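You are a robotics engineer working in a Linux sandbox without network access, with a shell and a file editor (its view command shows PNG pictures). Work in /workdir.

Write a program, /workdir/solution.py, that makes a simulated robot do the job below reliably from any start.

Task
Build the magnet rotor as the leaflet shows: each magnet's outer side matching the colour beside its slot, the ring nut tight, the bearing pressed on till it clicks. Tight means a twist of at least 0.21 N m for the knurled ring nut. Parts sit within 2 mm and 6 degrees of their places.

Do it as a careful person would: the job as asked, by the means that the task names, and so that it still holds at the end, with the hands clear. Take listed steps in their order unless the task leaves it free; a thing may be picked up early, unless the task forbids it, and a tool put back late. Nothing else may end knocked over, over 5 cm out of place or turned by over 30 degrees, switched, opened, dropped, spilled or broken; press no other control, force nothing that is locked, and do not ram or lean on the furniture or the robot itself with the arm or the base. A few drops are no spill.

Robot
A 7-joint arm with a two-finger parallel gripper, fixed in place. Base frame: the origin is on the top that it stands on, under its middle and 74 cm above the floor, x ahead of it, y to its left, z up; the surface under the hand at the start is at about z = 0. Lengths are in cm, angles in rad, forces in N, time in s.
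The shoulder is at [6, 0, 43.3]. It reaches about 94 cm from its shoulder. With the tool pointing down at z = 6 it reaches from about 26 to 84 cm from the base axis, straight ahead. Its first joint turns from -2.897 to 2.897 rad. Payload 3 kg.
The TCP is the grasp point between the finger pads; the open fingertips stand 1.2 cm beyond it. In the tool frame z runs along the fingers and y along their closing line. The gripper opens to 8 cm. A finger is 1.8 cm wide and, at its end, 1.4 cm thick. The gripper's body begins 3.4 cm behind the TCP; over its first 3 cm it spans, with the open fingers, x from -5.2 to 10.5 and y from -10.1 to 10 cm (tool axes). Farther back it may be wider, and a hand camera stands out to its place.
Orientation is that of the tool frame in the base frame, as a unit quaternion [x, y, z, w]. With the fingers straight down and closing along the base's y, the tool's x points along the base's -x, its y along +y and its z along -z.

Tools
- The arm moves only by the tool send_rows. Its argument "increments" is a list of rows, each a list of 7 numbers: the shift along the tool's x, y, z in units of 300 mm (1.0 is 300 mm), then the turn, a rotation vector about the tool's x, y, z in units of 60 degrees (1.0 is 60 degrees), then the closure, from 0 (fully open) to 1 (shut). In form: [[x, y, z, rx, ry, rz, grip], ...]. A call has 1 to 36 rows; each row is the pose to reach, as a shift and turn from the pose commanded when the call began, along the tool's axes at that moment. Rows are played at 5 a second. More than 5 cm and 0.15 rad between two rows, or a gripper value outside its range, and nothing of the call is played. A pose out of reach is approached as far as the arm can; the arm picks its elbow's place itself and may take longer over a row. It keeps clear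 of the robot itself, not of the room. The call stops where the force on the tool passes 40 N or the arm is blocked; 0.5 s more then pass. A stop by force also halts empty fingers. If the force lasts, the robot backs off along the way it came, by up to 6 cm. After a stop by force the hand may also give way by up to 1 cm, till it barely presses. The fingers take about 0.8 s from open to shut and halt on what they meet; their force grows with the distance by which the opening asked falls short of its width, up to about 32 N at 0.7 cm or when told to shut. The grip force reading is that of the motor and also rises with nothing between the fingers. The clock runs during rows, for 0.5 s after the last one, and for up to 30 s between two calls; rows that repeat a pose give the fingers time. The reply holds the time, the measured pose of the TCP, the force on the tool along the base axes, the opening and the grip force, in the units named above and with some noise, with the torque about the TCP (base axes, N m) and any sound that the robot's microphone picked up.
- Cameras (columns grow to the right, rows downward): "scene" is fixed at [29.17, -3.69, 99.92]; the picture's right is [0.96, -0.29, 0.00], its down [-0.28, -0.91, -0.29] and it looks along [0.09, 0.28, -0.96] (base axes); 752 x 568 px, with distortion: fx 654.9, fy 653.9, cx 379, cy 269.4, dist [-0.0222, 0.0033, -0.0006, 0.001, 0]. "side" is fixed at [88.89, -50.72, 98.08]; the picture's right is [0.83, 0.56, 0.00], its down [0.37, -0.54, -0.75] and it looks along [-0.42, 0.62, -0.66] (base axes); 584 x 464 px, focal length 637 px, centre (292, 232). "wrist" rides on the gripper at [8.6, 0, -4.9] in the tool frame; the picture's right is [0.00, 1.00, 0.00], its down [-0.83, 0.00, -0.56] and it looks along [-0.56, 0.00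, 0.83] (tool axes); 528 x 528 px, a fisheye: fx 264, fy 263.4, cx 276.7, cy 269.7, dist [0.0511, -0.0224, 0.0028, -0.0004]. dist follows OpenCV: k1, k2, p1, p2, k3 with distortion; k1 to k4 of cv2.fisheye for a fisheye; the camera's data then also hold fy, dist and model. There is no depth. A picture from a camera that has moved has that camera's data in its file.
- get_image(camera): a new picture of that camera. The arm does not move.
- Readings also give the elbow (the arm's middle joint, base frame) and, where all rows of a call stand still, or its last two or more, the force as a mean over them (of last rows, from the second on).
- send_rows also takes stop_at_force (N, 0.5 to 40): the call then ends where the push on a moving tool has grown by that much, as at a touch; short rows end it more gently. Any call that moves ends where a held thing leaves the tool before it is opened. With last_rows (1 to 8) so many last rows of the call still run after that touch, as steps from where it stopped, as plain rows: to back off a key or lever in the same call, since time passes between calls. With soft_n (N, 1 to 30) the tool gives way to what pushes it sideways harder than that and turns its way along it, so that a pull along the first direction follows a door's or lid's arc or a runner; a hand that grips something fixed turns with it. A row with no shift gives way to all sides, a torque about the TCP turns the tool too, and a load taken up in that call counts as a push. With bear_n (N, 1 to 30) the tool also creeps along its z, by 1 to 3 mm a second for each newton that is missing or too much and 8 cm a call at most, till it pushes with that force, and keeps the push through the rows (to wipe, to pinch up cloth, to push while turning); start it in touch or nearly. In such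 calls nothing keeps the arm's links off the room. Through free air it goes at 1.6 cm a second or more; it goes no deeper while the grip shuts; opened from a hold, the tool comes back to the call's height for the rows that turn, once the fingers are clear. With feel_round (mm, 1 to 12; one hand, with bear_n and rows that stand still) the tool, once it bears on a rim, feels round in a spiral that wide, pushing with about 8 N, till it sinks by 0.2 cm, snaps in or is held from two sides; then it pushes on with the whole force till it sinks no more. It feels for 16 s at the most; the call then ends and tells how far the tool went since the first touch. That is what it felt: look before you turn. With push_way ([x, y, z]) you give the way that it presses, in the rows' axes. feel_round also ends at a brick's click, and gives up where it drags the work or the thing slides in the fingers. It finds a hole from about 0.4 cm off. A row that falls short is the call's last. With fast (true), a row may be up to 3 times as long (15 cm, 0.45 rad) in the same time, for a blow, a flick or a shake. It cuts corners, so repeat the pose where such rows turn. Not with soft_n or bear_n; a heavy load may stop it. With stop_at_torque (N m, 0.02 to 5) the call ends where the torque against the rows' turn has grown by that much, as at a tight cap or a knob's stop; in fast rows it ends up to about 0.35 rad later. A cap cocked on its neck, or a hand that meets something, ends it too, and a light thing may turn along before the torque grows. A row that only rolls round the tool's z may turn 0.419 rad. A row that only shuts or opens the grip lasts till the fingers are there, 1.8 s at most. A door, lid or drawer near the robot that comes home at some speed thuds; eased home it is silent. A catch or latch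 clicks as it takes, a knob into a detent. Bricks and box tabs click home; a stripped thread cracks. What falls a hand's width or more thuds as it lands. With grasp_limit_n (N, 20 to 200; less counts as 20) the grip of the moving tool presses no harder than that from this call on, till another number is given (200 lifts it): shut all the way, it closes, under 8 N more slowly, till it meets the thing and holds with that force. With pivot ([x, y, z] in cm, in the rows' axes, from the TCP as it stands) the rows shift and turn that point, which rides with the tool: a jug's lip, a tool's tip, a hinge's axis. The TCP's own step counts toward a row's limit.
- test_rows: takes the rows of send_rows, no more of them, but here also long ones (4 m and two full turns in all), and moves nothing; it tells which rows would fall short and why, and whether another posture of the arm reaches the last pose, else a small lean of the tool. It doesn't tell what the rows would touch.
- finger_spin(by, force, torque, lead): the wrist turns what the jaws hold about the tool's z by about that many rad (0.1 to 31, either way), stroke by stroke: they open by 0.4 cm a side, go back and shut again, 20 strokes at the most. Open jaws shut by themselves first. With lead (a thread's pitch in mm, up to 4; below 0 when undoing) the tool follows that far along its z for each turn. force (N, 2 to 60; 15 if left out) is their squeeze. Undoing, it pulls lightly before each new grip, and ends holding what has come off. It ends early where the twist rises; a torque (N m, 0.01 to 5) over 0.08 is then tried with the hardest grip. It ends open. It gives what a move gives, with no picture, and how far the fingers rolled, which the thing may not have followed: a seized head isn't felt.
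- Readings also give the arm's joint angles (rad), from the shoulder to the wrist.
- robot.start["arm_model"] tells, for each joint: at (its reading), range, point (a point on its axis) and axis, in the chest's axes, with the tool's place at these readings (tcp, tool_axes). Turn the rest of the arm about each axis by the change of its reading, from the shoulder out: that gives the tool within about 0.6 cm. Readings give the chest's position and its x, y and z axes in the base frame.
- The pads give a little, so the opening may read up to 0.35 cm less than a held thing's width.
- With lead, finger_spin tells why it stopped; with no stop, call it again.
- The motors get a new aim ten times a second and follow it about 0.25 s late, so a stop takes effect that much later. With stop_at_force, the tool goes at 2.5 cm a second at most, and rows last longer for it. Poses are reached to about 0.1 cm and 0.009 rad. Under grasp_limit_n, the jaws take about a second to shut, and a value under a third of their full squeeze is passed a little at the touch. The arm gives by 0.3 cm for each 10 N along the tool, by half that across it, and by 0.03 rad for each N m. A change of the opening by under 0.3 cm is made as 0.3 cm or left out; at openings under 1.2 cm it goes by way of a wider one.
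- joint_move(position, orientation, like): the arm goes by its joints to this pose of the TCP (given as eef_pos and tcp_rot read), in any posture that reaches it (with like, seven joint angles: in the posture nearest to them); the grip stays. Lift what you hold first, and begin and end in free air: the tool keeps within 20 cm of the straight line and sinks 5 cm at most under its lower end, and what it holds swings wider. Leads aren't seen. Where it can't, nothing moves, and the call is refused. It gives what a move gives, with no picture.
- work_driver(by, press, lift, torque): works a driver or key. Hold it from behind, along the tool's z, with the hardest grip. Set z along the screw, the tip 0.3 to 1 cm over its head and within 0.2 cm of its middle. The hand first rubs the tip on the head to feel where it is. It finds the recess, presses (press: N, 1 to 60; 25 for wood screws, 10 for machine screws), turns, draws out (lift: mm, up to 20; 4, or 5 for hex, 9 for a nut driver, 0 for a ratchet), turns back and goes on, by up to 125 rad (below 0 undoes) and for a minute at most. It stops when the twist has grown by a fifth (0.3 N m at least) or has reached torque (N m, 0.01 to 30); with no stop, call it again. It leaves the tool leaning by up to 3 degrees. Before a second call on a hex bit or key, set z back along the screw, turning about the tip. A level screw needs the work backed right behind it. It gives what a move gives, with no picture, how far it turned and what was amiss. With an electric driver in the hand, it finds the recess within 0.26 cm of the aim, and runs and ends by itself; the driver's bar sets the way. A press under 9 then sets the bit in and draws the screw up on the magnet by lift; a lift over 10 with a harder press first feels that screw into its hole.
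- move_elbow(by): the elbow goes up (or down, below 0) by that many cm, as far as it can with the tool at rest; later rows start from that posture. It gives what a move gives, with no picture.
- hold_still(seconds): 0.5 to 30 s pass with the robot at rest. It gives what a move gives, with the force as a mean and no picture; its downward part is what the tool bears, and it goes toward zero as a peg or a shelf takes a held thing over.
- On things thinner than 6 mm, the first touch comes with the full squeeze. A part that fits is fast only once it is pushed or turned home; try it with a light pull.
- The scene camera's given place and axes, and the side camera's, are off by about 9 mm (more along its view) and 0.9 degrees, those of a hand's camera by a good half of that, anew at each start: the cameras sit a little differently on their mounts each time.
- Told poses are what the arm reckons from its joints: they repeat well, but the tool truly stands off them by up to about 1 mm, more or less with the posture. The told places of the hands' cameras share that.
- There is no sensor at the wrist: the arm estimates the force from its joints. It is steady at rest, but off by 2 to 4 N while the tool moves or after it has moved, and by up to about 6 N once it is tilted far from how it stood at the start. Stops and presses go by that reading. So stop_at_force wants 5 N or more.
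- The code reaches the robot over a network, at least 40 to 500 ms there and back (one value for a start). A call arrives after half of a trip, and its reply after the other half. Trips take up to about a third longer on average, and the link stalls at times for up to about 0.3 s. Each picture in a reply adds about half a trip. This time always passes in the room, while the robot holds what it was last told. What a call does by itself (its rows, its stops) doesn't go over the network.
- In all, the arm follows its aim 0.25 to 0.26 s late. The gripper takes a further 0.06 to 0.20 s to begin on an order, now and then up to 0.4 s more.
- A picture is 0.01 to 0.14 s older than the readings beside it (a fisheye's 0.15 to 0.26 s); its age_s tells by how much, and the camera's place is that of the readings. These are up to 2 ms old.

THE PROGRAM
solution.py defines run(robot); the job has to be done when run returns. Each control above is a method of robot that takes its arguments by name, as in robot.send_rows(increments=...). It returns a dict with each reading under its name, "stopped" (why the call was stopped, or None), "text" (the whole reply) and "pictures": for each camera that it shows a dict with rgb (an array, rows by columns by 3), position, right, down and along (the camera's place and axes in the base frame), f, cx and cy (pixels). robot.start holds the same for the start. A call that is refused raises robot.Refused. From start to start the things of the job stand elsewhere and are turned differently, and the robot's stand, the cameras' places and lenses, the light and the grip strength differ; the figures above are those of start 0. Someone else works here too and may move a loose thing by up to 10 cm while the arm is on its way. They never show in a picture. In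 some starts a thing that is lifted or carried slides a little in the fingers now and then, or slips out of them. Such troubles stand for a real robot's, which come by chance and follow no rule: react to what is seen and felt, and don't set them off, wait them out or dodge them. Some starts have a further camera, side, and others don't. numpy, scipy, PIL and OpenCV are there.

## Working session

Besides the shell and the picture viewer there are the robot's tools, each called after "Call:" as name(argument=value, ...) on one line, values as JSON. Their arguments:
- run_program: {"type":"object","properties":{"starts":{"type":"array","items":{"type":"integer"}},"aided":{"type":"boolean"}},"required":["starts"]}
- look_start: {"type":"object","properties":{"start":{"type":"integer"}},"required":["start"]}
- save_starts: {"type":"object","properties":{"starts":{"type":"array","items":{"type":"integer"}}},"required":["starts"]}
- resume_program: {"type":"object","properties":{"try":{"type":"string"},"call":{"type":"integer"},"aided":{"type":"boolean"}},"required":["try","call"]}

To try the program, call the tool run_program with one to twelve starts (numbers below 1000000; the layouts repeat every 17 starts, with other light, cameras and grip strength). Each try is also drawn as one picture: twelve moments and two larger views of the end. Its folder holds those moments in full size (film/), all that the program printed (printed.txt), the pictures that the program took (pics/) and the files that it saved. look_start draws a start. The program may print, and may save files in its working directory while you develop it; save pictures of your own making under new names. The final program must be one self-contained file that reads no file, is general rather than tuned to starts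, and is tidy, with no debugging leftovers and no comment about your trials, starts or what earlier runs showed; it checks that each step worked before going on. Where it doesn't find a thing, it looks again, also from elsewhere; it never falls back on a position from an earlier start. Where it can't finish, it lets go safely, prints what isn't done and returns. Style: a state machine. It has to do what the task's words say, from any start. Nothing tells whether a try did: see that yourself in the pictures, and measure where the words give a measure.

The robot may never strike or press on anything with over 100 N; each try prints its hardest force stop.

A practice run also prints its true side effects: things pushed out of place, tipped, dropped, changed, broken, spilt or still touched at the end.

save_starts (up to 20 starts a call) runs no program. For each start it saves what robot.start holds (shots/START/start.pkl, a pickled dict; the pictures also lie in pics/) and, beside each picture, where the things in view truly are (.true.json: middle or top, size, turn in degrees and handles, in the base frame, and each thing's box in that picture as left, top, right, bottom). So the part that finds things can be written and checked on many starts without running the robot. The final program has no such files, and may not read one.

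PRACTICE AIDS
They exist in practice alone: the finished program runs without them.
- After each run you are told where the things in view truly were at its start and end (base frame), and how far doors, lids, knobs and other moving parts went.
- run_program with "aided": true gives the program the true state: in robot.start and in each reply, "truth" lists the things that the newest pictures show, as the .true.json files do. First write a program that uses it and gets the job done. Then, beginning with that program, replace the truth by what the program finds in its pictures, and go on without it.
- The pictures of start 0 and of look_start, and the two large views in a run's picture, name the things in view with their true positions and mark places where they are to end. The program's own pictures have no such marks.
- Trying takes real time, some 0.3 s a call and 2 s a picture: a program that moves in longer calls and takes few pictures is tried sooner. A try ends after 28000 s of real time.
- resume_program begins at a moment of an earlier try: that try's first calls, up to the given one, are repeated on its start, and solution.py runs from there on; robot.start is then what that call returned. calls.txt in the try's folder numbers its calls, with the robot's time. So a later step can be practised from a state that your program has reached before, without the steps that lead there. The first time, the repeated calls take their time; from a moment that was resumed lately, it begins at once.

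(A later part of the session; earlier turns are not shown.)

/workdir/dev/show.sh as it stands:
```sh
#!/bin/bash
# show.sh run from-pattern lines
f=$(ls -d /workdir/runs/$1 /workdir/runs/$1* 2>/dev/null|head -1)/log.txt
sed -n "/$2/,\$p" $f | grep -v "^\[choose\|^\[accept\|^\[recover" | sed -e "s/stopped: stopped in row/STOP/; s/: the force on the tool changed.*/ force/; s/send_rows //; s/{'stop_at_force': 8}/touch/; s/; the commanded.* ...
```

```bash
cd /workdir; cp -r src /tmp/src_028; dev/show.sh 028_start101 '^\[grasp\] plate' 48; grep -h "MOVE FAILED\|REFUSED" runs/028_*/log.txt | cut -c1-250
```

```text
[grasp] plate 8 t611 call 327 p [20.23 25.06 5.48] yaw -90 lean -0.20 gap 7.11
 #333 t621 touch p [20.25, 25.06, 1.51] F [0.2, -0.1, 0.1] gap 7.11
[carry] plate 8 t626 call 336 p [20.29 25.11 3.59] yaw -90 lean -0.20 gap 5.61
 #338 t630 {} p [22.8, 29.41, 16.99] F [0.7, 0.2, -0.6] gap 1.67 STOP 5: the held thing left the tool
 MOVE FAILED the arm was STOP 5: the held thing left the tool
 TROUBLE the arm was STOP 5: the held thing left the tool
[search] plate 8 t630 call 338 p [22.8 29.41 16.99] yaw -90 lean -0.20 gap 1.67
 #339 t630 joint_move {} p [22.8, 29.44, 17.0] F [0.8, 0.0, -0.7] gap 0.0 stopped: the held thing left the tool
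s66 #345 joint_move REFUSED it found no way there; nothing moved
s67 sightings plate n2 [0.88] at [25.24 24.05 -0.07] err [ 0.04 0.05 -0.07] dyaw -0 tilt 180/0
 stray n2 half 20 [24.59 25.19 2.8 ] true ([25.2, 24.0, 0.4], 180)
 #349 joint_move REFUSED it found no way there; nothing moved
s68 #355 joint_move REFUSED it found no way there; nothing moved
 #357 joint_move REFUSED it found no way there; nothing moved
s69 #363 joint_move REFUSED it found no way there; nothing moved
 #365 joint_move REFUSED it found no way there; nothing moved
s70 #371 joint_move REFUSED it found no way there; nothing moved
 #373 joint_move REFUSED it found no way there; nothing moved
s71 sightings plate n4 [0.83] at [25.25 24.05 -0.05] err [ 0.05 0.05 -0.05] dyaw -0 tilt 180/0
 stray n4 half 3 [25.24 24.05 2.8 ] true ([25.2, 24.0, 0.4], 180)
[approach] plate 8 t696 call 386 p [25. 23.79 12.39] yaw 111 lean 0.01 gap 7.96
 #394 joint_move REFUSED it found no way there; nothing moved
 #396 joint_move REFUSED it found no way there; nothing moved
s72 refit plate n1 q 0.89 like 1.00 moved [-0.02 -0.03 0. ] turned 0.00 at [25.22 24.02 0. ] err [0.02 0.02 0. ] dyaw -0 tilt 180/0 
s73 refit plate n2 q 0.78 like 1.00 moved [-0.03 -0. 0. ] turned 0.00 at [25.19 24.01 0. ] err [-0.01 0.01 0. ] dyaw -0 tilt 180/0 
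[grasp] plate 8 t722 call 401 p [25.19 24.05 5.32] yaw -135 lean -0.00 gap 7.07
 #404 t728 touch p [25.17, 24.02, 1.33] F [1.7, -0.2, -0.9] gap 7.07
[carry] plate 8 t734 call 407 p [25.17 24.04 3.35] yaw -135 lean -0.00 gap 5.64
s74 INHAND plate true [-0.05 -0.01 0.99] tilt 180 model [-0.01 -0. 0.94] gap 5.64
 refit plate n1 q 0.60 like 1.00 moved [-0.03 0.03 -0.09] turned 0.00 at [34.93 24.11 15.56] err [-0.07 0.01 -0.04] dyaw -0 tilt 180/0 
 refit plate n1 q 0.59 like 1.00 moved [-0.03 0.03 -0.09] turned 0.01 at [34.94 24.11 15.56] err [-0.06 0.01 -0.04] dyaw 0 tilt 180/0 
s75 INHAND plate true [-0.03 0.08 0.95] tilt 180 model [-0.01 0.04 1.03] gap 5.64
 refit plate n1 q 0.65 like 1.00 moved [ 0.01 -0.01 0.05] turned 0.00 at [34.91 24.05 13.66] err [ 0.01 -0.05 -0.04] dyaw -0 tilt 180/0 
 refit plate n1 q 0.65 like 1.00 moved [ 0.01 -0.01 0.05] turned 0.00 at [34.91 24.05 13.66] err [ 0.01 -0.05 -0.04] dyaw -0 tilt 180/0 
 base shaft n1 top [34.97 24.03 12.06] moved [0. 0. 0.] at [34.98 24. 1.2 ] err [-0.02 0.01 -0.07] KEPT
[mount] plate 8 t743 call 413 p [34.93 24.03 15.05] yaw -135 lean -0.00 gap 5.64
 #419 t755 touch p [35.0, 23.96, 9.6] F [-1.1, 0.1, -1.0] gap 5.64
[inspect] plate 8 t757 call 420 p [35. 23.96 9.59] yaw -135 lean -0.00 gap 6.53
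s76s77 base shaft n2 top [34.99 24.05 12.06] moved [ 0.03 0.02 -0. ] at [34.98 24. 1.2 ] err [-0.01 0.03 -0.07] 
 refit plate n2 q 0.89 like 0.99 moved [ 0.04 0. -0.07] turned 0.00 at [35.01 24.03 8.13] err [ 0.01 0.03 -0.07] dyaw -0 tilt 180/0 
 height 8.126506959866886 at [34.97 24.03 8.2 ] err [-0.03 0.03 0. ] dyaw -0 tilt 180/0
[approach] ring nut 9 t762 call 425 p [39.3 28.22 17.47] yaw -135 lean -0.00 gap 6.53
s78 refit ring nut n1 q 0.81 like 1.00 moved [ 0. -0.02 0. ] turned 0.00 at [55.97 35.33 0. ] err [-0.03 0.03 0. ] 
s79 refit ring nut n2 q 0.71 like 1.00 moved [ 0.01 -0.02 0. ] turned 0.00 at [55.97 35.3 0. ] err [-0.03 0. 0. ] 
[grasp] ring nut 9 t771 call 430 p [55.93 35.33 5.45] yaw -150 lean -0.01 gap 4.25
 #433 t776 touch p [55.93, 35.34, 1.4] F [0.9, -0.3, -0.1] gap 4.25
[carry] ring nut 9 t787 call 440 p [55.88 35.27 3.48] yaw -150 lean 0.00 gap 2.65
s80 INHAND ring nut true [-0.09 0.02 0.93] tilt 1 model [-0.01 -0. 0.92] gap 2.65
    #3 joint_move REFUSED it found no way there; nothing moved
    #11 joint_move REFUSED it found no way there; nothing moved
  MOVE FAILED the arm was stopped: stopped in row 5: the held thing left the tool; the commanded pose is now the measured one goal [22.76 29.43 17.  ] yaw -90 lean -0.20 at [22.8  29.41 16.99] off 0.007 q [ 1.25  0.1  -0.18  2.79 -0.17  0.44 -0.34] g
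    #345 joint_move REFUSED it found no way there; nothing moved
    #349 joint_move REFUSED it found no way there; nothing moved
    #355 joint_move REFUSED it found no way there; nothing moved
    #357 joint_move REFUSED it found no way there; nothing moved
    #363 joint_move REFUSED it found no way there; nothing moved
    #365 joint_move REFUSED it found no way there; nothing moved
    #371 joint_move REFUSED it found no way there; nothing moved
    #373 joint_move REFUSED it found no way there; nothing moved
    #394 joint_move REFUSED it found no way there; nothing moved
    #396 joint_move REFUSED it found no way there; nothing moved
    #2 joint_move REFUSED it found no way there; nothing moved
    #156 joint_move REFUSED it found no way there; nothing moved
    #3 joint_move REFUSED it found no way there; nothing moved
    #2 joint_move REFUSED it found no way there; nothing moved
    #336 joint_move REFUSED it found no way there; nothing moved
```

```bash
cd /workdir && dev/show.sh 028_start113 '^\[carry\] shaft' 112 | grep -v "refit" | sed "s/{'bear_n': 6}/b/" | cut -c1-120
```

```text
[carry] shaft 0 t115 call 38 p [38.51 36.18 12.36] yaw -135 lean 0.00 gap 0.99
s11 INHAND shaft true [-0.04 -0.01 4.87] tilt 0 model [0.01 0. 4.97] gap 0.99
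s12 INHAND shaft true [-0.04 -0.04 4.89] tilt 0 model [0.01 0.02 4.96] gap 0.99
 base fixture n1 top [39.66 31.08 3. ] moved [0.05 0.01 0. ] at [39.66 31.08 0. ] yaw 45 
[mount] shaft 0 t126 call 45 p [39.59 31.03 14.89] yaw -30 lean -0.00 gap 0.99
 #51 t135 touch p [39.65, 31.13, 13.4] F [-0.1, 1.1, -4.3] gap 1.0 STOP 5 force
 #52 t137 b p [39.7, 31.03, 13.37] F [0.6, 1.1, 4.1] gap 1.0
 #53 t140 b p [39.61, 31.12, 13.38] F [-0.5, 2.3, 3.6] gap 1.0
 #54 t143 b p [39.66, 31.12, 13.37] F [-1.4, 1.0, 4.3] gap 1.0
 #55 t145 b p [39.62, 31.1, 13.37] F [-1.5, 1.0, 3.1] gap 0.99
 #56 t148 b p [39.69, 31.04, 13.36] F [-1.6, 0.5, 5.3] gap 0.99
 #57 t150 b p [39.63, 31.11, 13.35] F [0.4, -1.3, 1.1] gap 0.99
 #58 t153 b p [39.69, 31.09, 13.33] F [1.4, -1.2, 4.5] gap 0.99
 #59 t155 b p [39.61, 31.07, 13.35] F [-0.8, 0.8, 4.7] gap 1.0
 #60 t158 b p [39.68, 31.08, 13.33] F [0.6, -0.8, 3.8] gap 0.99
 #61 t161 b p [39.65, 31.1, 13.33] F [0.3, 0.6, 4.3] gap 0.99
 #62 t163 b p [39.7, 31.11, 13.32] F [0.1, 2.5, 2.6] gap 1.02
 #63 t166 b p [39.71, 31.16, 13.31] F [-0.5, -0.3, 6.5] gap 1.02
 #64 t168 b p [39.69, 31.14, 13.31] F [-0.5, 0.2, 4.0] gap 1.02
 #65 t170 b p [39.68, 31.14, 13.31] F [-0.6, 0.3, 4.0] gap 1.02
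 #66 t172 {'bear_n': 10} p [39.7, 31.15, 13.31] F [-1.0, -0.3, 8.9] gap 1.02
 TROUBLE the shaft does not go on
[carry] shaft 0 t174 call 68 p [39.68 31.19 17.03] yaw 124 lean 0.01 gap 1.02
s13 INHAND shaft true [-0.05 -0.05 4.86] tilt 1 model [ 0.01 -0. 4.98] gap 1.02
s14 INHAND shaft true [-0.1 -0.03 4.81] tilt 1 model [ 0.01 -0.04 4.98] gap 1.02
 base fixture n1 top [39.64 31.09 3. ] moved [-0.01 0. 0. ] at [39.64 31.09 0. ] yaw 45 
[mount] shaft 0 t183 call 73 p [39.67 31.11 14.91] yaw -30 lean 0.00 gap 1.02
 #79 t192 touch p [39.58, 31.04, 13.32] F [-1.1, 0.8, -4.8] gap 1.02 STOP 5 force
 #80 t195 b p [39.74, 30.98, 13.31] F [-0.6, -0.9, 4.1] gap 1.02
 #81 t197 b p [39.63, 31.01, 13.27] F [-0.1, 0.1, 6.2] gap 1.02
 #82 t200 b p [39.55, 30.96, 13.3] F [1.2, 1.5, 3.7] gap 1.02
 #83 t202 b p [39.58, 31.02, 13.26] F [-1.0, -0.2, 2.9] gap 1.02
 #84 t205 b p [39.66, 31.02, 13.27] F [-0.8, 1.8, 6.7] gap 1.02
 #85 t208 b p [39.66, 31.07, 13.25] F [0.4, 0.7, 3.5] gap 1.02
 #86 t210 b p [39.65, 31.09, 13.24] F [-1.1, 0.6, 3.6] gap 1.02
 #87 t213 b p [39.64, 31.03, 13.24] F [-0.5, 0.9, 2.7] gap 1.02
 #88 t215 b p [39.66, 31.03, 13.24] F [0.7, 2.5, 4.4] gap 1.02
 #89 t218 b p [39.65, 30.99, 13.24] F [0.7, 2.4, 4.6] gap 1.02
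 #90 t220 b p [39.68, 31.09, 13.24] F [-2.0, 1.0, 4.2] gap 1.02
 #91 t223 b p [39.66, 31.04, 13.26] F [-0.7, 0.8, 3.4] gap 1.02
 #92 t225 b p [39.66, 31.04, 13.26] F [-0.6, 0.9, 3.3] gap 1.02
 #93 t227 b p [39.64, 31.02, 13.26] F [-0.5, 0.1, 4.3] gap 1.02
 #94 t229 {'bear_n': 10} p [39.69, 31.07, 13.25] F [-1.7, -1.6, 8.4] gap 1.02
 TROUBLE the shaft does not go on
[carry] shaft 0 t231 call 96 p [39.71 31.11 16.96] yaw 124 lean 0.00 gap 1.02
s15 INHAND shaft true [-0.06 -0.08 4.7 ] tilt 1 model [ 0.01 -0.03 4.88] gap 1.02
s16 INHAND shaft true [-0.03 -0.06 4.69] tilt 1 model [ 0.01 -0.07 4.8 ] gap 1.02
 base fixture n1 top [39.65 31.07 3. ] moved [ 0. -0.01 0. ] at [39.65 31.07 0. ] yaw 45 
[mount] shaft 0 t241 call 101 p [39.61 31.03 14.79] yaw -30 lean 0.00 gap 1.02
 #106 t248 touch p [39.69, 31.13, 13.23] F [-0.5, 0.8, -3.6] gap 1.02 STOP 5 force
 #107 t251 b p [39.65, 31.11, 13.21] F [-1.8, 2.8, 2.5] gap 1.02
 #108 t254 b p [39.71, 31.16, 13.21] F [-0.7, -0.3, 4.5] gap 1.02
 #109 t256 b p [39.6, 31.12, 13.23] F [0.1, -0.7, 2.3] gap 1.02
 #110 t259 b p [39.65, 31.16, 13.22] F [0.4, 0.0, 6.7] gap 1.02
 #111 t261 b p [39.6, 31.12, 13.21] F [-1.9, 0.8, 6.4] gap 1.02
 #112 t264 b p [39.68, 31.2, 13.21] F [0.4, 0.5, 3.4] gap 1.02
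 #113 t266 b p [39.66, 31.24, 13.21] F [-1.3, 0.9, 3.6] gap 1.02
 #114 t269 b p [39.71, 31.19, 13.2] F [0.4, 0.1, 2.7] gap 1.02
 #115 t272 b p [39.69, 31.21, 13.2] F [0.5, 0.5, 3.3] gap 1.02
 #116 t274 b p [39.76, 31.2, 13.19] F [-1.9, 0.1, 3.8] gap 1.02
 #117 t277 b p [39.71, 31.18, 13.18] F [-1.4, 0.2, 5.9] gap 1.02
 #118 t279 b p [39.79, 31.16, 13.19] F [-0.2, 0.6, 2.0] gap 1.02
 #119 t281 b p [39.82, 31.13, 13.21] F [-0.8, 0.1, 5.4] gap 1.02
 #120 t283 b p [39.8, 31.14, 13.2] F [-0.4, 0.2, 5.2] gap 1.02
 #121 t285 {'bear_n': 10} p [39.81, 31.17, 13.2] F [-1.5, -0.3, 7.6] gap 1.02
 TROUBLE the shaft does not go on
[carry] shaft 0 t287 call 123 p [39.89 31.19 16.98] yaw 124 lean 0.00 gap 1.02
s17 INHAND shaft true [-0.02 0.11 4.6 ] tilt 1 model [ 0.01 -0.05 4.8 ] gap 1.02
s18 INHAND shaft true [-0.07 0.11 4.79] tilt 1 model [0.01 0.1 4.69] gap 1.02
 base fixture n1 top [39.65 31.1 3. ] moved [ 0. 0.03 -0. ] at [39.65 31.1 0. ] yaw 45 
[mount] shaft 0 t297 call 128 p [39.68 31.01 14.79] yaw 0 lean 0.00 gap 1.02
 #134 t306 touch p [39.52, 31.16, 13.14] F [-0.3, -1.2, -4.1] gap 1.02 STOP 5 force
 #135 t309 b p [39.62, 31.18, 13.13] F [0.3, -0.3, 4.2] gap 1.02
 #136 t312 b p [39.58, 31.18, 13.15] F [-2.1, 1.2, 2.7] gap 1.02
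 #137 t314 b p [39.67, 31.08, 13.13] F [-1.4, -1.4, 4.6] gap 1.02
 #138 t317 b p [39.62, 31.13, 13.12] F [-0.2, 1.9, 4.2] gap 1.02
 #139 t319 b p [39.61, 31.14, 13.12] F [-1.5, -1.4, 3.4] gap 1.02
 #140 t322 b p [39.59, 31.06, 13.11] F [-0.5, 0.6, 3.6] gap 1.02
 #141 t324 b p [39.69, 31.05, 13.08] F [0.0, -1.7, 2.4] gap 1.02
 #142 t327 b p [39.59, 31.08, 13.0] F [-0.2, -0.6, 3.9] gap 1.02
 #143 t330 b p [39.66, 31.04, 12.22] F [-1.8, -0.8, 5.0] gap 1.02
 #144 t332 b p [39.61, 31.03, 12.01] F [-0.3, 2.7, 0.6] gap 0.99
 #145 t334 b p [39.57, 31.01, 11.82] F [-0.3, 2.0, 2.4] gap 0.99
 #146 t335 {'bear_n': 10} p [39.6, 31.07, 11.33] F [-1.0, 1.0, 6.1] gap 0.99
[inspect] shaft 0 t337 call 147 p [39.61 31.08 11.32] yaw -155 lean -0.01 gap 1.79
s19s20 base fixture n2 top [39.61 31.09 3. ] moved [-0.04 -0.01 0. ] at [39.61 31.09 0. ] yaw 45 
 height 1.2601371945520754 at [39.65 31.1 1.2 ] err [ 0.05 0. -0.07] 
[approach] core 1 t343 call 153 p [44.98 33.6 17.52] yaw -155 lean -0.01 gap 1.79
 #156 joint_move REFUSED it found no way there; nothing moved
[grasp] core 1 t359 call 161 p [32.59 23. 6.98] yaw -134 lean 0.00 gap 7.19
 #163 t364 touch p [32.6, 23.02, 3.0] F [-1.4, 0.0, -1.7] gap 7.19
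```

```bash
cd /workdir; ls; ls src dev; wc -l src/*; cat dev/mk.sh
```

```text
dev
pics
runs
shots
solution.py
src
start0
dev:
cam.py
corr10.npy
d1.py
dbg.py
drop.py
e1.py
e2.py
e3.py
e4.py
e5.py
e6.py
e7.py
e8.py
fake.py
kin.py
lib0.py
lib1.py
log.py
meas.py
mk.sh
mont.py
probe.py
short.py
show.sh
stats.py
surv.py
t.py
t1.py
t10.py
t11.py
t12.py
t13.py
t14.py
t15.py
t16.py
t17.py
t18.py
t19.py
t2.py
t20.py
t21.py
t22.py
t23.py
t24.py
t25.py
t3.py
t4.py
t5.py
t6.py
t7.py
t8.py
t9.py
view0.py
vis.py

src:
a_head.py
b_shapes.py
b_things.py
c_arm.py
d_view.py
e_find.py
f_bench.py
g_scout.py
h_job.py
  105 src/a_head.py
  104 src/b_shapes.py
  232 src/b_things.py
  322 src/c_arm.py
  204 src/d_view.py
  150 src/e_find.py
  259 src/f_bench.py
  220 src/g_scout.py
  367 src/h_job.py
 1963 total
#!/bin/bash
# usage: mk.sh [dev|final] [extra dev files]
cd /workdir
cat src/[a-h]_*.py > /tmp/sol.py
if [ "$1" = dev ]; then
  shift
  echo "STATES = [n for n in 'survey choose search approach grasp carry mount inspect tighten press accept recover finish give_up set_down try_thread'.split() if hasattr(Job, n)]" >> /tmp/sol.py
  cat dev/log.py "$@" >> /tmp/sol.py
fi
cp /tmp/sol.py solution.py; python -m pyflakes solution.py 2>/dev/null | head; python -c "import ast;ast.parse(open('solution.py').read())"; wc -l solution.py
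```

```bash
cd /workdir; cat src/a_head.py src/b_shapes.py src/b_things.py src/c_arm.py
```

```text
"""Builds the magnet rotor: shaft, core, six magnets, balancing plate, ring nut, bearing.

Lengths are in cm, angles in rad, forces in N; places are in the base frame unless said otherwise.
"""
import re
import time
from collections import namedtuple
from functools import cached_property
from itertools import chain, islice, product

import cv2
import numpy as np
from scipy import ndimage
from scipy.optimize import least_squares
from scipy.spatial.transform import Rotation

TAU = 2 * np.pi
UP = np.array([0.0, 0.0, 1.0])


class Trouble(Exception):
    """A step did not work out; the state machine decides how to go on."""


# ---------------------------------------------------------------- geometry

def turn(vector):
    return Rotation.from_rotvec(vector).as_matrix()


def wrap(angle, period=TAU):
    return (angle + period / 2) % period - period / 2


def heading(angle):
    """Level unit vector(s) at this angle."""
    return np.stack([np.cos(angle), np.sin(angle), np.zeros_like(angle)], axis=-1)


def bearing_of(vector):
    return np.arctan2(vector[1], vector[0])


def turn_between(a, b):
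    """The shortest turn, as a vector, that takes one unit vector to another."""
    axis = np.cross(a, b)
    return axis * np.arctan2(np.linalg.norm(axis), a @ b) / (np.linalg.norm(axis) + 1e-12)


def flat_distance(a, b):
    return float(np.hypot(a[0] - b[0], a[1] - b[1]))


class Pose(namedtuple("Pose", "p R")):
    """A place and an orientation; a * b is b, given in a's frame, seen from outside."""

    def __mul__(self, other):
        return Pose(self.p + self.R @ other.p, self.R @ other.R)

    def inverse(self):
        return Pose(-self.R.T @ self.p, self.R.T)

    def apply(self, points):
        return np.asarray(points, float) @ self.R.T + self.p

    def moved(self, shift):
        return Pose(self.p + shift, self.R)

    def raised(self, height):
        return self.moved(height * UP)

    def at_height(self, z):
        return self.raised(z - self.p[2])

    def turned(self, vector, about=None):
        about = self.p if about is None else about
        return Pose(about + turn(vector) @ (self.p - about), turn(vector) @ self.R)

    def angle_to(self, other):
        return Rotation.from_matrix(other.R @ self.R.T).as_rotvec()

    def toward(self, other, share):
        return Pose(self.p + share * (other.p - self.p), turn(share * self.angle_to(other)) @ self.R)

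    @property
    def yaw(self):
        return bearing_of(self.R[:, 0])


def upright(place, yaw=0.0):
    return Pose(np.array(place, float), turn(yaw * UP))


def tool_pose(place, yaw, lean=0.0):
    """Fingers down, the camera's side toward yaw; a lean above 0 tips the wrist to that side."""
    return Pose(np.array(place, float), turn(yaw * UP) @ turn([0, lean, 0]) @ np.diag([1.0, -1.0, -1.0]))


def along(poses, step=2.0):
    """Poses at short steps on straight lines through these."""
    way = [poses[0]]
    for a, b in zip(poses, poses[1:]):
        count = int(max(np.linalg.norm(b.p - a.p), 12 * np.linalg.norm(a.angle_to(b))) / step) + 1
        way += [a.toward(b, k / count) for k in range(1, count + 1)]
    return way


# ---------------------------------------------------------------- shapes

class Solid(namedtuple("Solid", "middle half round")):
    """A box along its frame's axes, or the upright cylinder that fills such a box."""

    def blocks(self, eye, points):
        """Tells for each point whether the solid lies between it and the eye."""
        start, half = points - self.middle, self.half - 0.02
        ray = eye - points + 1e-9
        ends = np.stack([(-half - start) / ray, (half - start) / ray])
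        enter, leave = ends.min(axis=0).max(axis=-1).clip(min=0), ends.max(axis=0).min(axis=-1).clip(max=1)
        if not self.round:
            return enter < leave
        start, ray = start[..., :2], ray[..., :2]
        nearest = np.clip(-(start * ray).sum(axis=-1) / (ray * ray).sum(axis=-1), enter, leave)
        return (enter < leave) & (np.linalg.norm(start + nearest[..., None] * ray, axis=-1) < half[0])

    def distance(self, points):
        """How far outside each point lies; below 0 inside."""
        offset = np.abs(points - self.middle)
        if self.round:
            offset[:, 0], offset[:, 1] = np.hypot(offset[:, 0], offset[:, 1]), 0
        outside = offset - self.half
        return np.linalg.norm(np.maximum(outside, 0), axis=1) + np.minimum(outside.max(axis=1), 0)

    def rim(self, z, inset=0.0, step=0.12):
        """The outline at a height, as rows of a point and a direction."""
        half_x, half_y = self.half[:2] - inset
        outline = circle(half_x, z, step) if self.round else rectangle(half_x, half_y, z, step)
        return shifted(outline, upright([*self.middle[:2], 0]))

    def edges(self, eye):
        """The lines that bound the solid as seen from the eye."""
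        bottom, top = self.middle[2] - self.half[2], self.middle[2] + self.half[2]
        if self.round:
            grazing = np.arccos(min(1.0, self.half[0] / flat_distance(eye, self.middle)))
            corners = self.half[0] * heading(bearing_of(eye - self.middle) + np.array([-grazing, grazing]))
        else:
            corners = self.half * [[1, 1, 0], [1, -1, 0], [-1, 1, 0], [-1, -1, 0]]
        sides = [line(self.middle + corner - self.half[2] * UP, self.middle + corner + self.half[2] * UP)
                 for corner in corners]
        return np.vstack([self.rim(bottom), self.rim(top), *sides])

    def surface(self):
        """Points on the wall and the top."""
        bottom, top = self.middle[2] - self.half[2], self.middle[2] + self.half[2]
        step = np.clip(self.half[:2].min() / 2, 0.3, 0.7) + self.half[:2].min() / 20
        levels = [(z, 0.0) for z in np.arange(top, bottom, -max(step, 0.8))]
        levels += [(top, inset) for inset in np.arange(step, self.half[:2].min(), step)]
        return np.vstack([self.rim(z, inset, step)[:, 0] for z, inset in levels])


def box(x_from, x_to, y_from, y_to, z_from, z_to, is_round=False):
    low, high = np.array([x_from, y_from, z_from], float), np.array([x_to, y_to, z_to], float)
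    return Solid((low + high) / 2, np.abs(high - low) / 2, is_round)


def block(length, width, z_from, z_to):
    return box(-length / 2, length / 2, -width / 2, width / 2, z_from, z_to)


def cylinder(diameter, z_from, z_to):
    return block(diameter, diameter, z_from, z_to)._replace(round=True)


def line(start, end, step=0.12):
    start, way = np.array(start, float), np.subtract(end, start)
    count = int(np.linalg.norm(way) / step) + 1
    return np.array([[start + (k + 0.5) / count * way, way / np.linalg.norm(way)] for k in range(count)])


def circle(radius, z, step=0.12):
    angles = np.linspace(0, TAU, int(TAU * radius / step) + 3, endpoint=False)
    return np.stack([radius * heading(angles) + z * UP, heading(angles + TAU / 4)], axis=1)


def rectangle(half_x, half_y, z, step=0.12):
    corners = [[half_x, half_y, z], [-half_x, half_y, z], [-half_x, -half_y, z], [half_x, -half_y, z]]
    return np.vstack([line(corners[k - 1], corners[k], step) for k in range(4)])


def shifted(edges, pose):
    return np.stack([pose.apply(edges[:, 0]), edges[:, 1] @ pose.R.T], axis=1)


def repeated(edges, place, count):
    """Copies of edges at a place, evenly round the axis."""
    return np.vstack([shifted(edges, upright([0, 0, 0], k * TAU / count) * upright(place)) for k in range(count)])


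def ring(inner, outer, z):
    """Points on a level ring."""
    return np.vstack([circle(radius, z, 0.15)[:, 0] for radius in np.arange(inner, outer + 0.01, 0.15)])


def frame(half_x, half_y, width, z):
    """Points on a level frame round a rectangle."""
    return np.vstack([rectangle(half_x + out, half_y + out, z)[:, 0] for out in np.arange(0, width + 0.01, 0.15)])


def lattice(x, y, z):
    return np.stack(np.meshgrid(x, y, z), axis=-1).reshape(-1, 3)


# ---------------------------------------------------------------- the things of the job

class Colour(namedtuple("Colour", "ranges wanted")):
    """Ranges of tint against the bare table; a | b is either of two colours, ~a is anything but a."""

    def holds(self, tints):
        inside = [((tints > low) & (tints < high)).all(axis=-1) for low, high in self.ranges]
        return np.any(inside, axis=0) == self.wanted

    def __or__(self, other):
        return Colour(self.ranges + other.ranges, True)

    def __invert__(self):
        return Colour(self.ranges, not self.wanted)


def tint(light=(-9, 9), warm=(-9, 9), green=(-9, 9), contrast=(-9, 9)):
    return Colour([np.transpose([light, warm, green, contrast])], True)


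TABLE = tint((-0.5, 0.3), (-0.15, 0.07), (-0.09, 0.09))
STEEL = tint((-0.45, 0.8), (0.055, 0.22), (-0.08, 0.05))
BLACK = tint((-4, -0.52), (-0.35, 0.45), (-0.25, 0.2))
BRASS = tint((-0.7, 1.1), (0.55, 1.8), (0.08, 0.5))
ORANGE = tint((-1.1, 0.8), (0.36, 2.2), (-0.28, 0.06))
RED = tint((-1.3, 0.7), (0.35, 2.8), (-1.2, -0.17))
BLUE = tint((-1.3, 0.7), (-2.2, -0.33), (-0.45, 0.12))
BEIGE = tint((0.15, 1.0), (0.19, 0.45), (-0.08, 0.07))
PAPER = tint((0.55, 2.5), (-0.1, 0.33), (-0.12, 0.1))
GLINT = tint(warm=(-0.25, 0.4), green=(-0.15, 0.15), contrast=(0.16, 9))  # turned metal, which may mirror the table


class Kind:
    """A thing's shape, standing on its frame's origin, with the lines and the coloured patches that show on it.

    It may also be known by other patches. It looks the same again after a turn by period; 0 is for round things.
    """

    def __init__(self, name, solids, marks=(), patches=(), period=0.0, other_patches=()):
        self.name, self.solids, self.marks, self.period = name, solids, list(marks), period
        self.looks = [look for look in (patches, other_patches) if look]
        self.height = max(solid.middle[2] + solid.half[2] for solid in solids)

    @cached_property
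    def surface(self):
        return np.vstack([solid.surface() for solid in self.solids])

    @cached_property
    def rims(self):
        return np.vstack([solid.rim(solid.middle[2] + side * solid.half[2], step=0.3)[:, 0]
                          for solid in self.solids for side in (-1, 1)])


# A way to hold a part: the number of its own axis that the fingers close along, or None for across a round part; its
# width there; and points in it that the pads should cover.
Hold = namedtuple("Hold", "axis width body")
Fallen = namedtuple("Fallen", "colour holds tilts")


class Part(Kind):
    """A part of the rotor: where it is gripped, how wide it is there, and the heights of its foot when it
    first meets the rotor, when it has slid on, and when it is home.

    fallen is for when it lies anyhow: its colour from all sides, the ways to hold it, and the tilts, best first, at
    which it is let go to stand it up. A reversible part fits either way up.
    """

    def __init__(self, name, grip, width, heights, fallen, reversible=True, **looks):
        super().__init__(name, **looks)
        self.grip, self.width, self.fallen, self.reversible = grip, width, fallen, reversible
        self.entry, self.rest, self.seat = heights


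class Thing(namedtuple("Thing", "kind pose")):
    def at(self, pose):
        return Thing(self.kind, pose)

    @property
    def centre(self):
        return self.pose.apply(self.kind.height / 2 * UP)

    @property
    def axis(self):
        return self.pose.R[:, 2]

    @property
    def lowest(self):
        return self.pose.apply(self.kind.rims)[:, 2].min()

    @property
    def stands(self):
        return self.pose.R[2, 2] > 0.999

    def turned(self, vector):
        return self.at(self.pose.turned(vector, self.centre))

    def reversed(self):
        return self.turned(np.pi * self.pose.R[:, 0])

    def edges(self, eye):
        """The lines that face the eye, in the thing's own frame."""
        eye = self.pose.inverse().apply(eye)
        return np.vstack([solid.edges(eye) for solid in self.kind.solids] + self.kind.marks)

    def blocks(self, eye, points):
        own = self.pose.inverse()
        eye, points = own.apply(eye), own.apply(points)
        return np.any([solid.blocks(eye, points) for solid in self.kind.solids], axis=0)

    def clearance(self, points):
        """The least distance from the thing to these points."""
        near = self.pose.inverse().apply(points[np.abs(points - self.pose.p).max(axis=1) < 28])
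        return min(solid.distance(near).min(initial=10.0) for solid in self.kind.solids)


class Backdrop(Thing):
    """A thing that could be taken for whatever stands in front of it, and so hides that too."""

    def blocks(self, eye, points):
        return super().blocks(eye, eye + (points - eye) * eye[2] / np.maximum(eye[2] - points[..., 2:], 1.0))


def surface_of(things):
    return np.vstack([thing.pose.apply(thing.kind.surface) for thing in things])


def spine(z_from, z_to, half_x=0.0, half_y=0.0):
    """Points on a part's axis between two heights, and so far to the sides of it."""
    return lattice(np.unique([-half_x, 0, half_x]), np.unique([-half_y, 0, half_y]), np.linspace(z_from, z_to, 19))


def wheel_holds(width, thickness):
    """The ways to hold a wheel: across it, or by its faces."""
    return [Hold(None, width, spine(0, thickness)), Hold(2, thickness, ring(0.75, width / 2, thickness / 2)[::2])]


def core_paint(side):
    """Points on the three red paint marks of the core, or for side -1 on the blue ones."""
    return repeated(line([0, -0.5, 3], [0, 0.5, 3]), [side * 2.66, 0, 0], 3)[:, 0]


def magnet_paint(side):
    """Points on the red half of a magnet, or for side -1 on the blue half."""
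    across = np.linspace(-0.6, 0.6, 7)
    return np.vstack([lattice(side * np.array([0.08, 0.12, 0.16]), across, 2.92),
                      lattice(side * 0.25, across, np.linspace(0.3, 2.7, 6))])


def leaflet_row(height, *stretches):
    return LEAFLET_LEAN.apply(np.vstack([line([a, height, 0], [b, height, 0], 0.3)[:, 0] for a, b in stretches]))


SLOT_RADIUS = 2.05
RACK_POCKETS = [upright([3.2 * (k - 2.5), 0, 0.4]) for k in range(6)]
LEAFLET_LEAN = Pose(np.zeros(3), turn([1.103, 0, 0]))

SHAFT = Part(
    "shaft", grip=10.4, width=0.95, heights=(3.0, 1.2, 1.2), reversible=False,
    fallen=Fallen(~TABLE, [Hold(None, 1.4, spine(5.2, 6.8)), Hold(2, 0.6, ring(2.0, 2.5, 3.7)[::2])], [0, 1.0]),
    solids=[cylinder(1.2, 0, 1.8), cylinder(2, 1.8, 3.4), cylinder(5.3, 3.4, 4), cylinder(1.4, 4, 7.6),
            cylinder(1.1, 7.6, 9.4), cylinder(0.95, 9.4, 10.86)],
    marks=[circle(0.56, 8.4), circle(0.35, 11)],
    patches=[(STEEL, ring(1.5, 2.2, 4)[::2]), (~STEEL, ring(2.9, 3.3, 4)), (~BLACK, ring(1.8, 2.4, 4))],
    other_patches=[(GLINT, ring(0.7, 0.7, 6.8)), (GLINT, ring(0.55, 0.7, 7.6)), (GLINT, ring(0.55, 0.55, 9.3)),
                   (GLINT, ring(0.3, 0.45, 10.86)), (~GLINT, ring(1.6, 2.2, 10)),
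                   (~(BLACK | BLUE | BRASS | BEIGE), ring(1.5, 2.3, 4))])
CORE = Part(
    "core", grip=3.0, width=5.8, heights=(12.2, 5.2, 5.2), reversible=False, period=TAU / 3,
< truncated lines 380-471 >
...nts[k] + shift, R @ self.axes[k]
            R = R @ turns[k]
            shift = points[k] - R @ self.points[k]
        return Pose(shift, R) * self.tool, points, axes

    def solve(self, pose, joints):
        """Joint angles near the given ones that reach the pose, or None."""
        for _ in range(30):
            tool, points, axes = self.forward(joints)
            error = np.r_[(pose.p - tool.p) / 30, tool.angle_to(pose)]
            if np.abs(error).max() < 5e-4:
                return joints
            jacobian = np.r_[np.cross(axes, tool.p - points).T / 30, axes.T]
            free = np.ones(7)
            for _ in range(2):
                step = free * (jacobian.T @ np.linalg.solve((jacobian * free) @ jacobian.T + 1e-4 * np.eye(6), error))
                free = free * ~(((joints <= self.low) & (step < 0)) | ((joints >= self.high) & (step > 0)))
            joints = np.clip(joints + step * min(1.0, 0.4 / np.abs(step).max()), self.low, self.high)
        return None

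    def follow(self, poses, joints):
        """The joint angles along a way, or None where it can't be followed."""
        track = []
        for pose in poses:
            before, joints = joints, self.solve(pose, joints)
            if joints is None or (track and np.abs(joints - before).max() > 0.5):
                return None
            track.append(joints)
        return np.array(track)

    def seeds(self, pose):
        """A first guess of the joint angles for each family of postures."""
        side, middle = bearing_of(pose.p - self.shoulder), self.middle[6]
        for family in self.FAMILIES:
            joints = np.array(family)
            joints[0] += side
            joints[6] = middle + wrap(joints[6] + side + np.pi - pose.yaw - middle)
            yield np.clip(joints, self.low, self.high)

    def roomy(self, first, last, share, height):
        """An elbow-up posture with the tool well out and at this height, at a share of the way between two others."""
        sides = [bearing_of(self.forward(joints)[0].p - self.shoulder) for joints in (first, last)]
        side, joints = np.interp(share, [0, 1], sides), np.array(self.FAMILIES[0])
        joints[0], joints[6] = side, np.interp(share, [0, 1], [first[6], last[6]])
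        place = self.shoulder * [1, 1, 0] + 48 * heading(side) + height * UP
        solved = self.solve(tool_pose(place, self.forward(joints)[0].yaw), joints)
        return joints if solved is None else solved

    def legs(self, first, last):
        """Postures, a short way apart, that keep the tool level and at its height from one posture to another."""
        count = int((np.abs(last - first) / [1.2, 1, 1, 1, 1, 1, 2.5]).max()) + 1
        heights = np.linspace(*(self.forward(joints)[0].p[2] for joints in (first, last)), count + 1)
        legs = []
        for between, height in zip(np.linspace(first, last, count + 1)[1:-1], heights[1:]):
            tool = self.forward(between)[0]
            level = self.solve(tool_pose(tool.at_height(height).p, tool.yaw), between)
            legs.append(between if level is None else level)
        return legs + [last]

    def strain(self, track):
        """Grows as the joints come near their ends."""
        room = np.minimum(track - self.low, self.high - track).min(axis=0)
        wanted = np.array([0.3, 0.15, 0.3, 0.12, 0.3, 0.2, 0.35])
        return float((np.maximum(1 - room / wanted, 0) ** 2).sum())

    def link_clearance(self, joints, obstacles):
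        """The least distance between the forearm and the obstacles."""
        _, points, _ = self.forward(joints)
        spine = np.linspace(points[3], points[4], 8)
        high = obstacles[obstacles[:, 2] > spine[:, 2].min() - 12]
        return float(np.linalg.norm(high[:, None] - spine, axis=2).min()) - 7.5 if len(high) else 10.0


HIGH, LOW = 32.0, 17.0  # travel heights: above the leaflet, and above the parts
ROUGHLY, ANYHOW = 10, np.inf  # slack for poses that are only passed, and for those that the arm may fall short of

Route = namedtuple("Route", "way joints cost")  # poses from the travel height down, and the joints at the first


class Arm:
    """Moves the hand and keeps track of the pose that was commanded last."""

    def __init__(self, robot):
        self.robot, self.reply = robot, robot.start
        self.kinematics = Kinematics(robot.start)
        self.aim = self.pose
        self.gap_asked = min(8.0, self.gap)
        self.load = self.width = None  # what the hand holds, placed in the tool frame, and how wide that is
        self.travel_height = HIGH
        self.way_out = []
        self.entry = self.joints  # the planned posture at the top of the last route
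        self.dead_ends = []  # the entries of routes on which the arm fell short
        self.cramped = False
        self.sounds = []

    @property
    def pose(self):
        return Pose(np.array(self.reply["eef_pos"], float), Rotation.from_quat(self.reply["tcp_rot"]).as_matrix())

    @property
    def joints(self):
        return np.array(self.reply["joint angles"], float)

    @property
    def gap(self):
        return self.reply["finger_gap"]

    def call(self, control, **arguments):
        """Works one of the robot's controls; gives why it was stopped, or None."""
        try:
            self.reply = getattr(self.robot, control)(**arguments)
        except self.robot.Refused as refusal:
            raise Trouble(f"{control} was refused: {refusal}") from None
        if self.reply.get("heard"):
            self.sounds.append(str(self.reply["heard"]))
        self.aim = self.pose
        return self.reply["stopped"]

    def is_at(self, goal, slack=1):
        return max(np.linalg.norm(self.pose.p - goal.p), 10 * np.linalg.norm(self.pose.angle_to(goal))) < 0.2 * slack

    def send(self, poses, gap=None, **options):
        """Plays these poses as rows; gives why the call was stopped, or None."""
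        self.gap_asked = self.gap_asked if gap is None else gap
        closure = float(np.clip(1 - self.gap_asked / 8, 0, 1))
        rows = [[*map(float, self.aim.R.T @ (pose.p - self.aim.p) / 30),
                 *map(float, self.aim.R.T @ self.aim.angle_to(pose) / (TAU / 6)), closure] for pose in poses]
        stopped = self.call("send_rows", increments=rows, **options)
        if not stopped and "bear_n" not in options and self.is_at(poses[-1]):
            self.aim = poses[-1]
        return stopped

    def steps(self, goal, step, turn_step=0.13):
        count = int(np.ceil(max(np.linalg.norm(goal.p - self.aim.p) / step,
                                np.linalg.norm(self.aim.angle_to(goal)) / turn_step, 1)))
        return [self.aim.toward(goal, k / count) for k in range(1, count + 1)]

    def move(self, goal, step=3.0, gap=None, rest=0, slack=1):
        """A straight move through free air; where the arm can't get there, slack times the usual error will do."""
        for _ in range(4):
            stopped = self.send((self.steps(goal, step) + [goal] * rest)[:36], gap)
            if stopped:
                raise Trouble(f"the arm was stopped: {stopped}")
            if self.is_at(goal):
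                return
        if not self.is_at(goal, slack):
            self.cramped = True
            self.dead_ends.append(self.entry)
            raise Trouble("the arm can't reach its aim")

    def reach(self, goal, slack=ROUGHLY):
        """Comes to rest at a pose, unless the tool is there."""
        if not self.is_at(goal):
            self.move(goal, rest=1, slack=slack)

    def place_exactly(self, goal, step=1.5, within=0.03):
        """Moves, then takes out what error is left."""
        self.move(goal, step, rest=1)
        for _ in range(4):
            if flat_distance(self.pose.p, goal.p) < within and abs(self.pose.p[2] - goal.p[2]) < 2 * within:
                break
            self.aim = self.aim.toward(self.pose, 0.5)
            self.move(goal, rest=1)

    def touch(self, goal, force, step=0.25):
        """Moves slowly until something is met; tells whether it was."""
        for _ in range(4):
            rows = self.steps(goal, step)
            if self.send(rows[:36], stop_at_force=force):
                return True
            if len(rows) <= 36:
                break
        return False

    def bear_down(self, force, poses=None, **options):
        """Pushes straight down with this force, at rest or through these poses."""
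        return self.send(poses or [self.aim] * 6, bear_n=force, push_way=(-self.aim.R[2]).tolist(), **options)

    def set_gap(self, gap):
        self.send([self.aim] * 3, gap)

    def grips(self, width):
        """Tells whether the fingers stand as they do on a thing of this width."""
        return -0.4 < self.gap - width < 0.2

    def take(self, part, width):
        """Notes that the fingers hold this part, which they have drawn to their middle."""
        load = part.at(self.pose.inverse() * part.pose)
        self.load, self.width = load.at(load.pose.moved(load.centre * [0, -1, 0])), width

    def held(self):
        """What the hand holds, as a list of things in the base frame."""
        return [self.load.at(self.pose * self.load.pose)] if self.load else []

    @staticmethod
    def room(poses, gap, obstacles, load=None):
        """The least distance between the obstacles and the hand, with a load, at these poses."""
        things = [hand(pose, gap) for pose in poses] + [load.at(pose * load.pose) for pose in poses if load]
        return min(thing.clearance(obstacles) for thing in things)

    def route(self, poses, gap, obstacles, load=None):
        """Plans the way from the travel height down through these poses; None if there is none."""
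        kinematics, best = self.kinematics, None
        outward = heading(bearing_of(poses[0].p - kinematics.shoulder))
        for shift in (0.0, 5.0, 10.0, -5.0):
            gate = poses[0].at_height(max(self.travel_height, poses[0].p[2])).moved(shift * outward)
            if shift and self.room(along([gate, poses[0]]), gap, obstacles, load) < 1.0:
                continue
            way_up = along([*poses[::-1], gate, gate.raised(3)], 3.0)
            for family, seed in enumerate(kinematics.seeds(poses[-1])):
                track = kinematics.follow(way_up, seed)
                if track is None or kinematics.link_clearance(track[0], obstacles) < 1.0:
                    continue
                cost = kinematics.strain(track) + 0.25 * (family > 0) + 0.02 * abs(shift)
                cost += 0.5 * sum(np.abs(track[-1] - entry).max() < 0.2 for entry in self.dead_ends)
                if best is None or cost < best.cost:
                    best = Route([gate, *poses], track[-1], cost)
                if best.cost < 0.2:
                    return best
        return best

    def leave(self):
        """Goes straight up, then back out the way that it came in, without turning."""
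        while self.way_out:
            place = self.way_out[0].p
            if place[2] > self.aim.p[2] + 0.5:
                far = flat_distance(place, self.aim.p) > 4.0
                self.move(Pose(place, self.aim.R) if far else self.aim.at_height(place[2]), slack=ANYHOW)
            self.way_out.pop(0)

    def loosen(self, obstacles):
        """Gives a cramped arm more play: up, toward a middling reach, and the last joint toward its middle."""
        kinematics, here = self.kinematics, self.aim
        reach = here.p - kinematics.shoulder
        outward = np.clip(50 - np.hypot(*reach[:2]), -6, 6) * heading(bearing_of(reach))
        twist = np.clip(kinematics.middle[6] - self.joints[6], -0.6, 0.6) * kinematics.forward(self.joints)[2][6]
        above = here.at_height(max(here.p[2], self.travel_height + 4))
        for goal in (above.moved(outward).turned(twist), above.moved(outward), above.turned(twist), above):
            if self.room(along([here, goal])[1:], self.gap, obstacles, self.load) > 1.0:
                return self.move(goal, slack=ANYHOW)

    def is_free(self, legs, obstacles):
        """Tells whether the hand, its load and the forearm keep well clear from each posture to the next."""
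        track = np.vstack([np.linspace(a, b, 9)[1:] for a, b in zip(legs, legs[1:])])[:-1]
        poses = [self.kinematics.forward(joints)[0] for joints in track]
        return (min(pose.p[2] for pose in poses) > self.travel_height - 2.5
                and self.room(poses, 8.0, obstacles, self.load) > 2.0
                and min(self.kinematics.link_clearance(joints, obstacles) for joints in track) > 2.0)

    def transfers(self, route):
        """Lists of postures from over the tool to over a route: the lowest and the most direct first."""
        kinematics = self.kinematics
        ways = product((0, 3, 7, 12, 17, 23), (1, 2) if self.cramped else (0, 1, 2))
        for lift, stops in sorted(ways, key=lambda way: way[0] + 8 * way[1]):
            height, first = self.travel_height + lift, self.joints
            if self.aim.p[2] < height - 1.0:
                first = kinematics.solve(self.aim.at_height(height), first)
            last = kinematics.solve(route.way[0].at_height(max(route.way[0].p[2], height)), route.joints)
            if first is not None and last is not None:
                shares = np.linspace(0, 1, stops) if stops > 1 else [0.5] * stops
                postures = [first, *(kinematics.roomy(first, last, share, height + 6) for share in shares), last]
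                yield [first] + [leg for a, b in zip(postures, postures[1:]) for leg in kinematics.legs(a, b)]

    def travel(self, route, obstacles, gap=None):
        """Goes by the joints to the top of a route."""
        self.leave()
        if self.cramped:
            self.loosen(obstacles)
        gate, self.entry = route.way[0], route.joints
        legs = next((legs for legs in self.transfers(route) if self.is_free(legs, obstacles)), None)
        self.cramped = legs is None
        if self.cramped:
            self.dead_ends.append(self.entry)
            raise Trouble("no free way for the arm")
        poses = [self.kinematics.forward(joints)[0] for joints in legs]
        if poses[0].p[2] > self.aim.p[2] + 1.0:
            self.move(poses[0], slack=ROUGHLY)
        for pose, joints in zip(poses[1:], legs[1:]):
            self.swing_to(pose, joints)
        self.way_out = [route.way[1], gate] if flat_distance(gate.p, route.way[1].p) > 1 else [gate]
        if not self.is_at(gate) or gap not in (None, self.gap_asked):
            self.move(gate, gap=gap, rest=1, slack=ROUGHLY)

    def swing_to(self, goal, joints):
        try:
            stopped = self.call("joint_move", position=goal.p.tolist(), like=joints.tolist(),
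                                orientation=Rotation.from_matrix(goal.R).as_quat().tolist())
        except Trouble:
            return self.move(goal, step=1.5, slack=ROUGHLY)
        if stopped:
            raise Trouble(f"the arm was stopped: {stopped}")
        if self.is_at(goal):
            self.aim = goal
```

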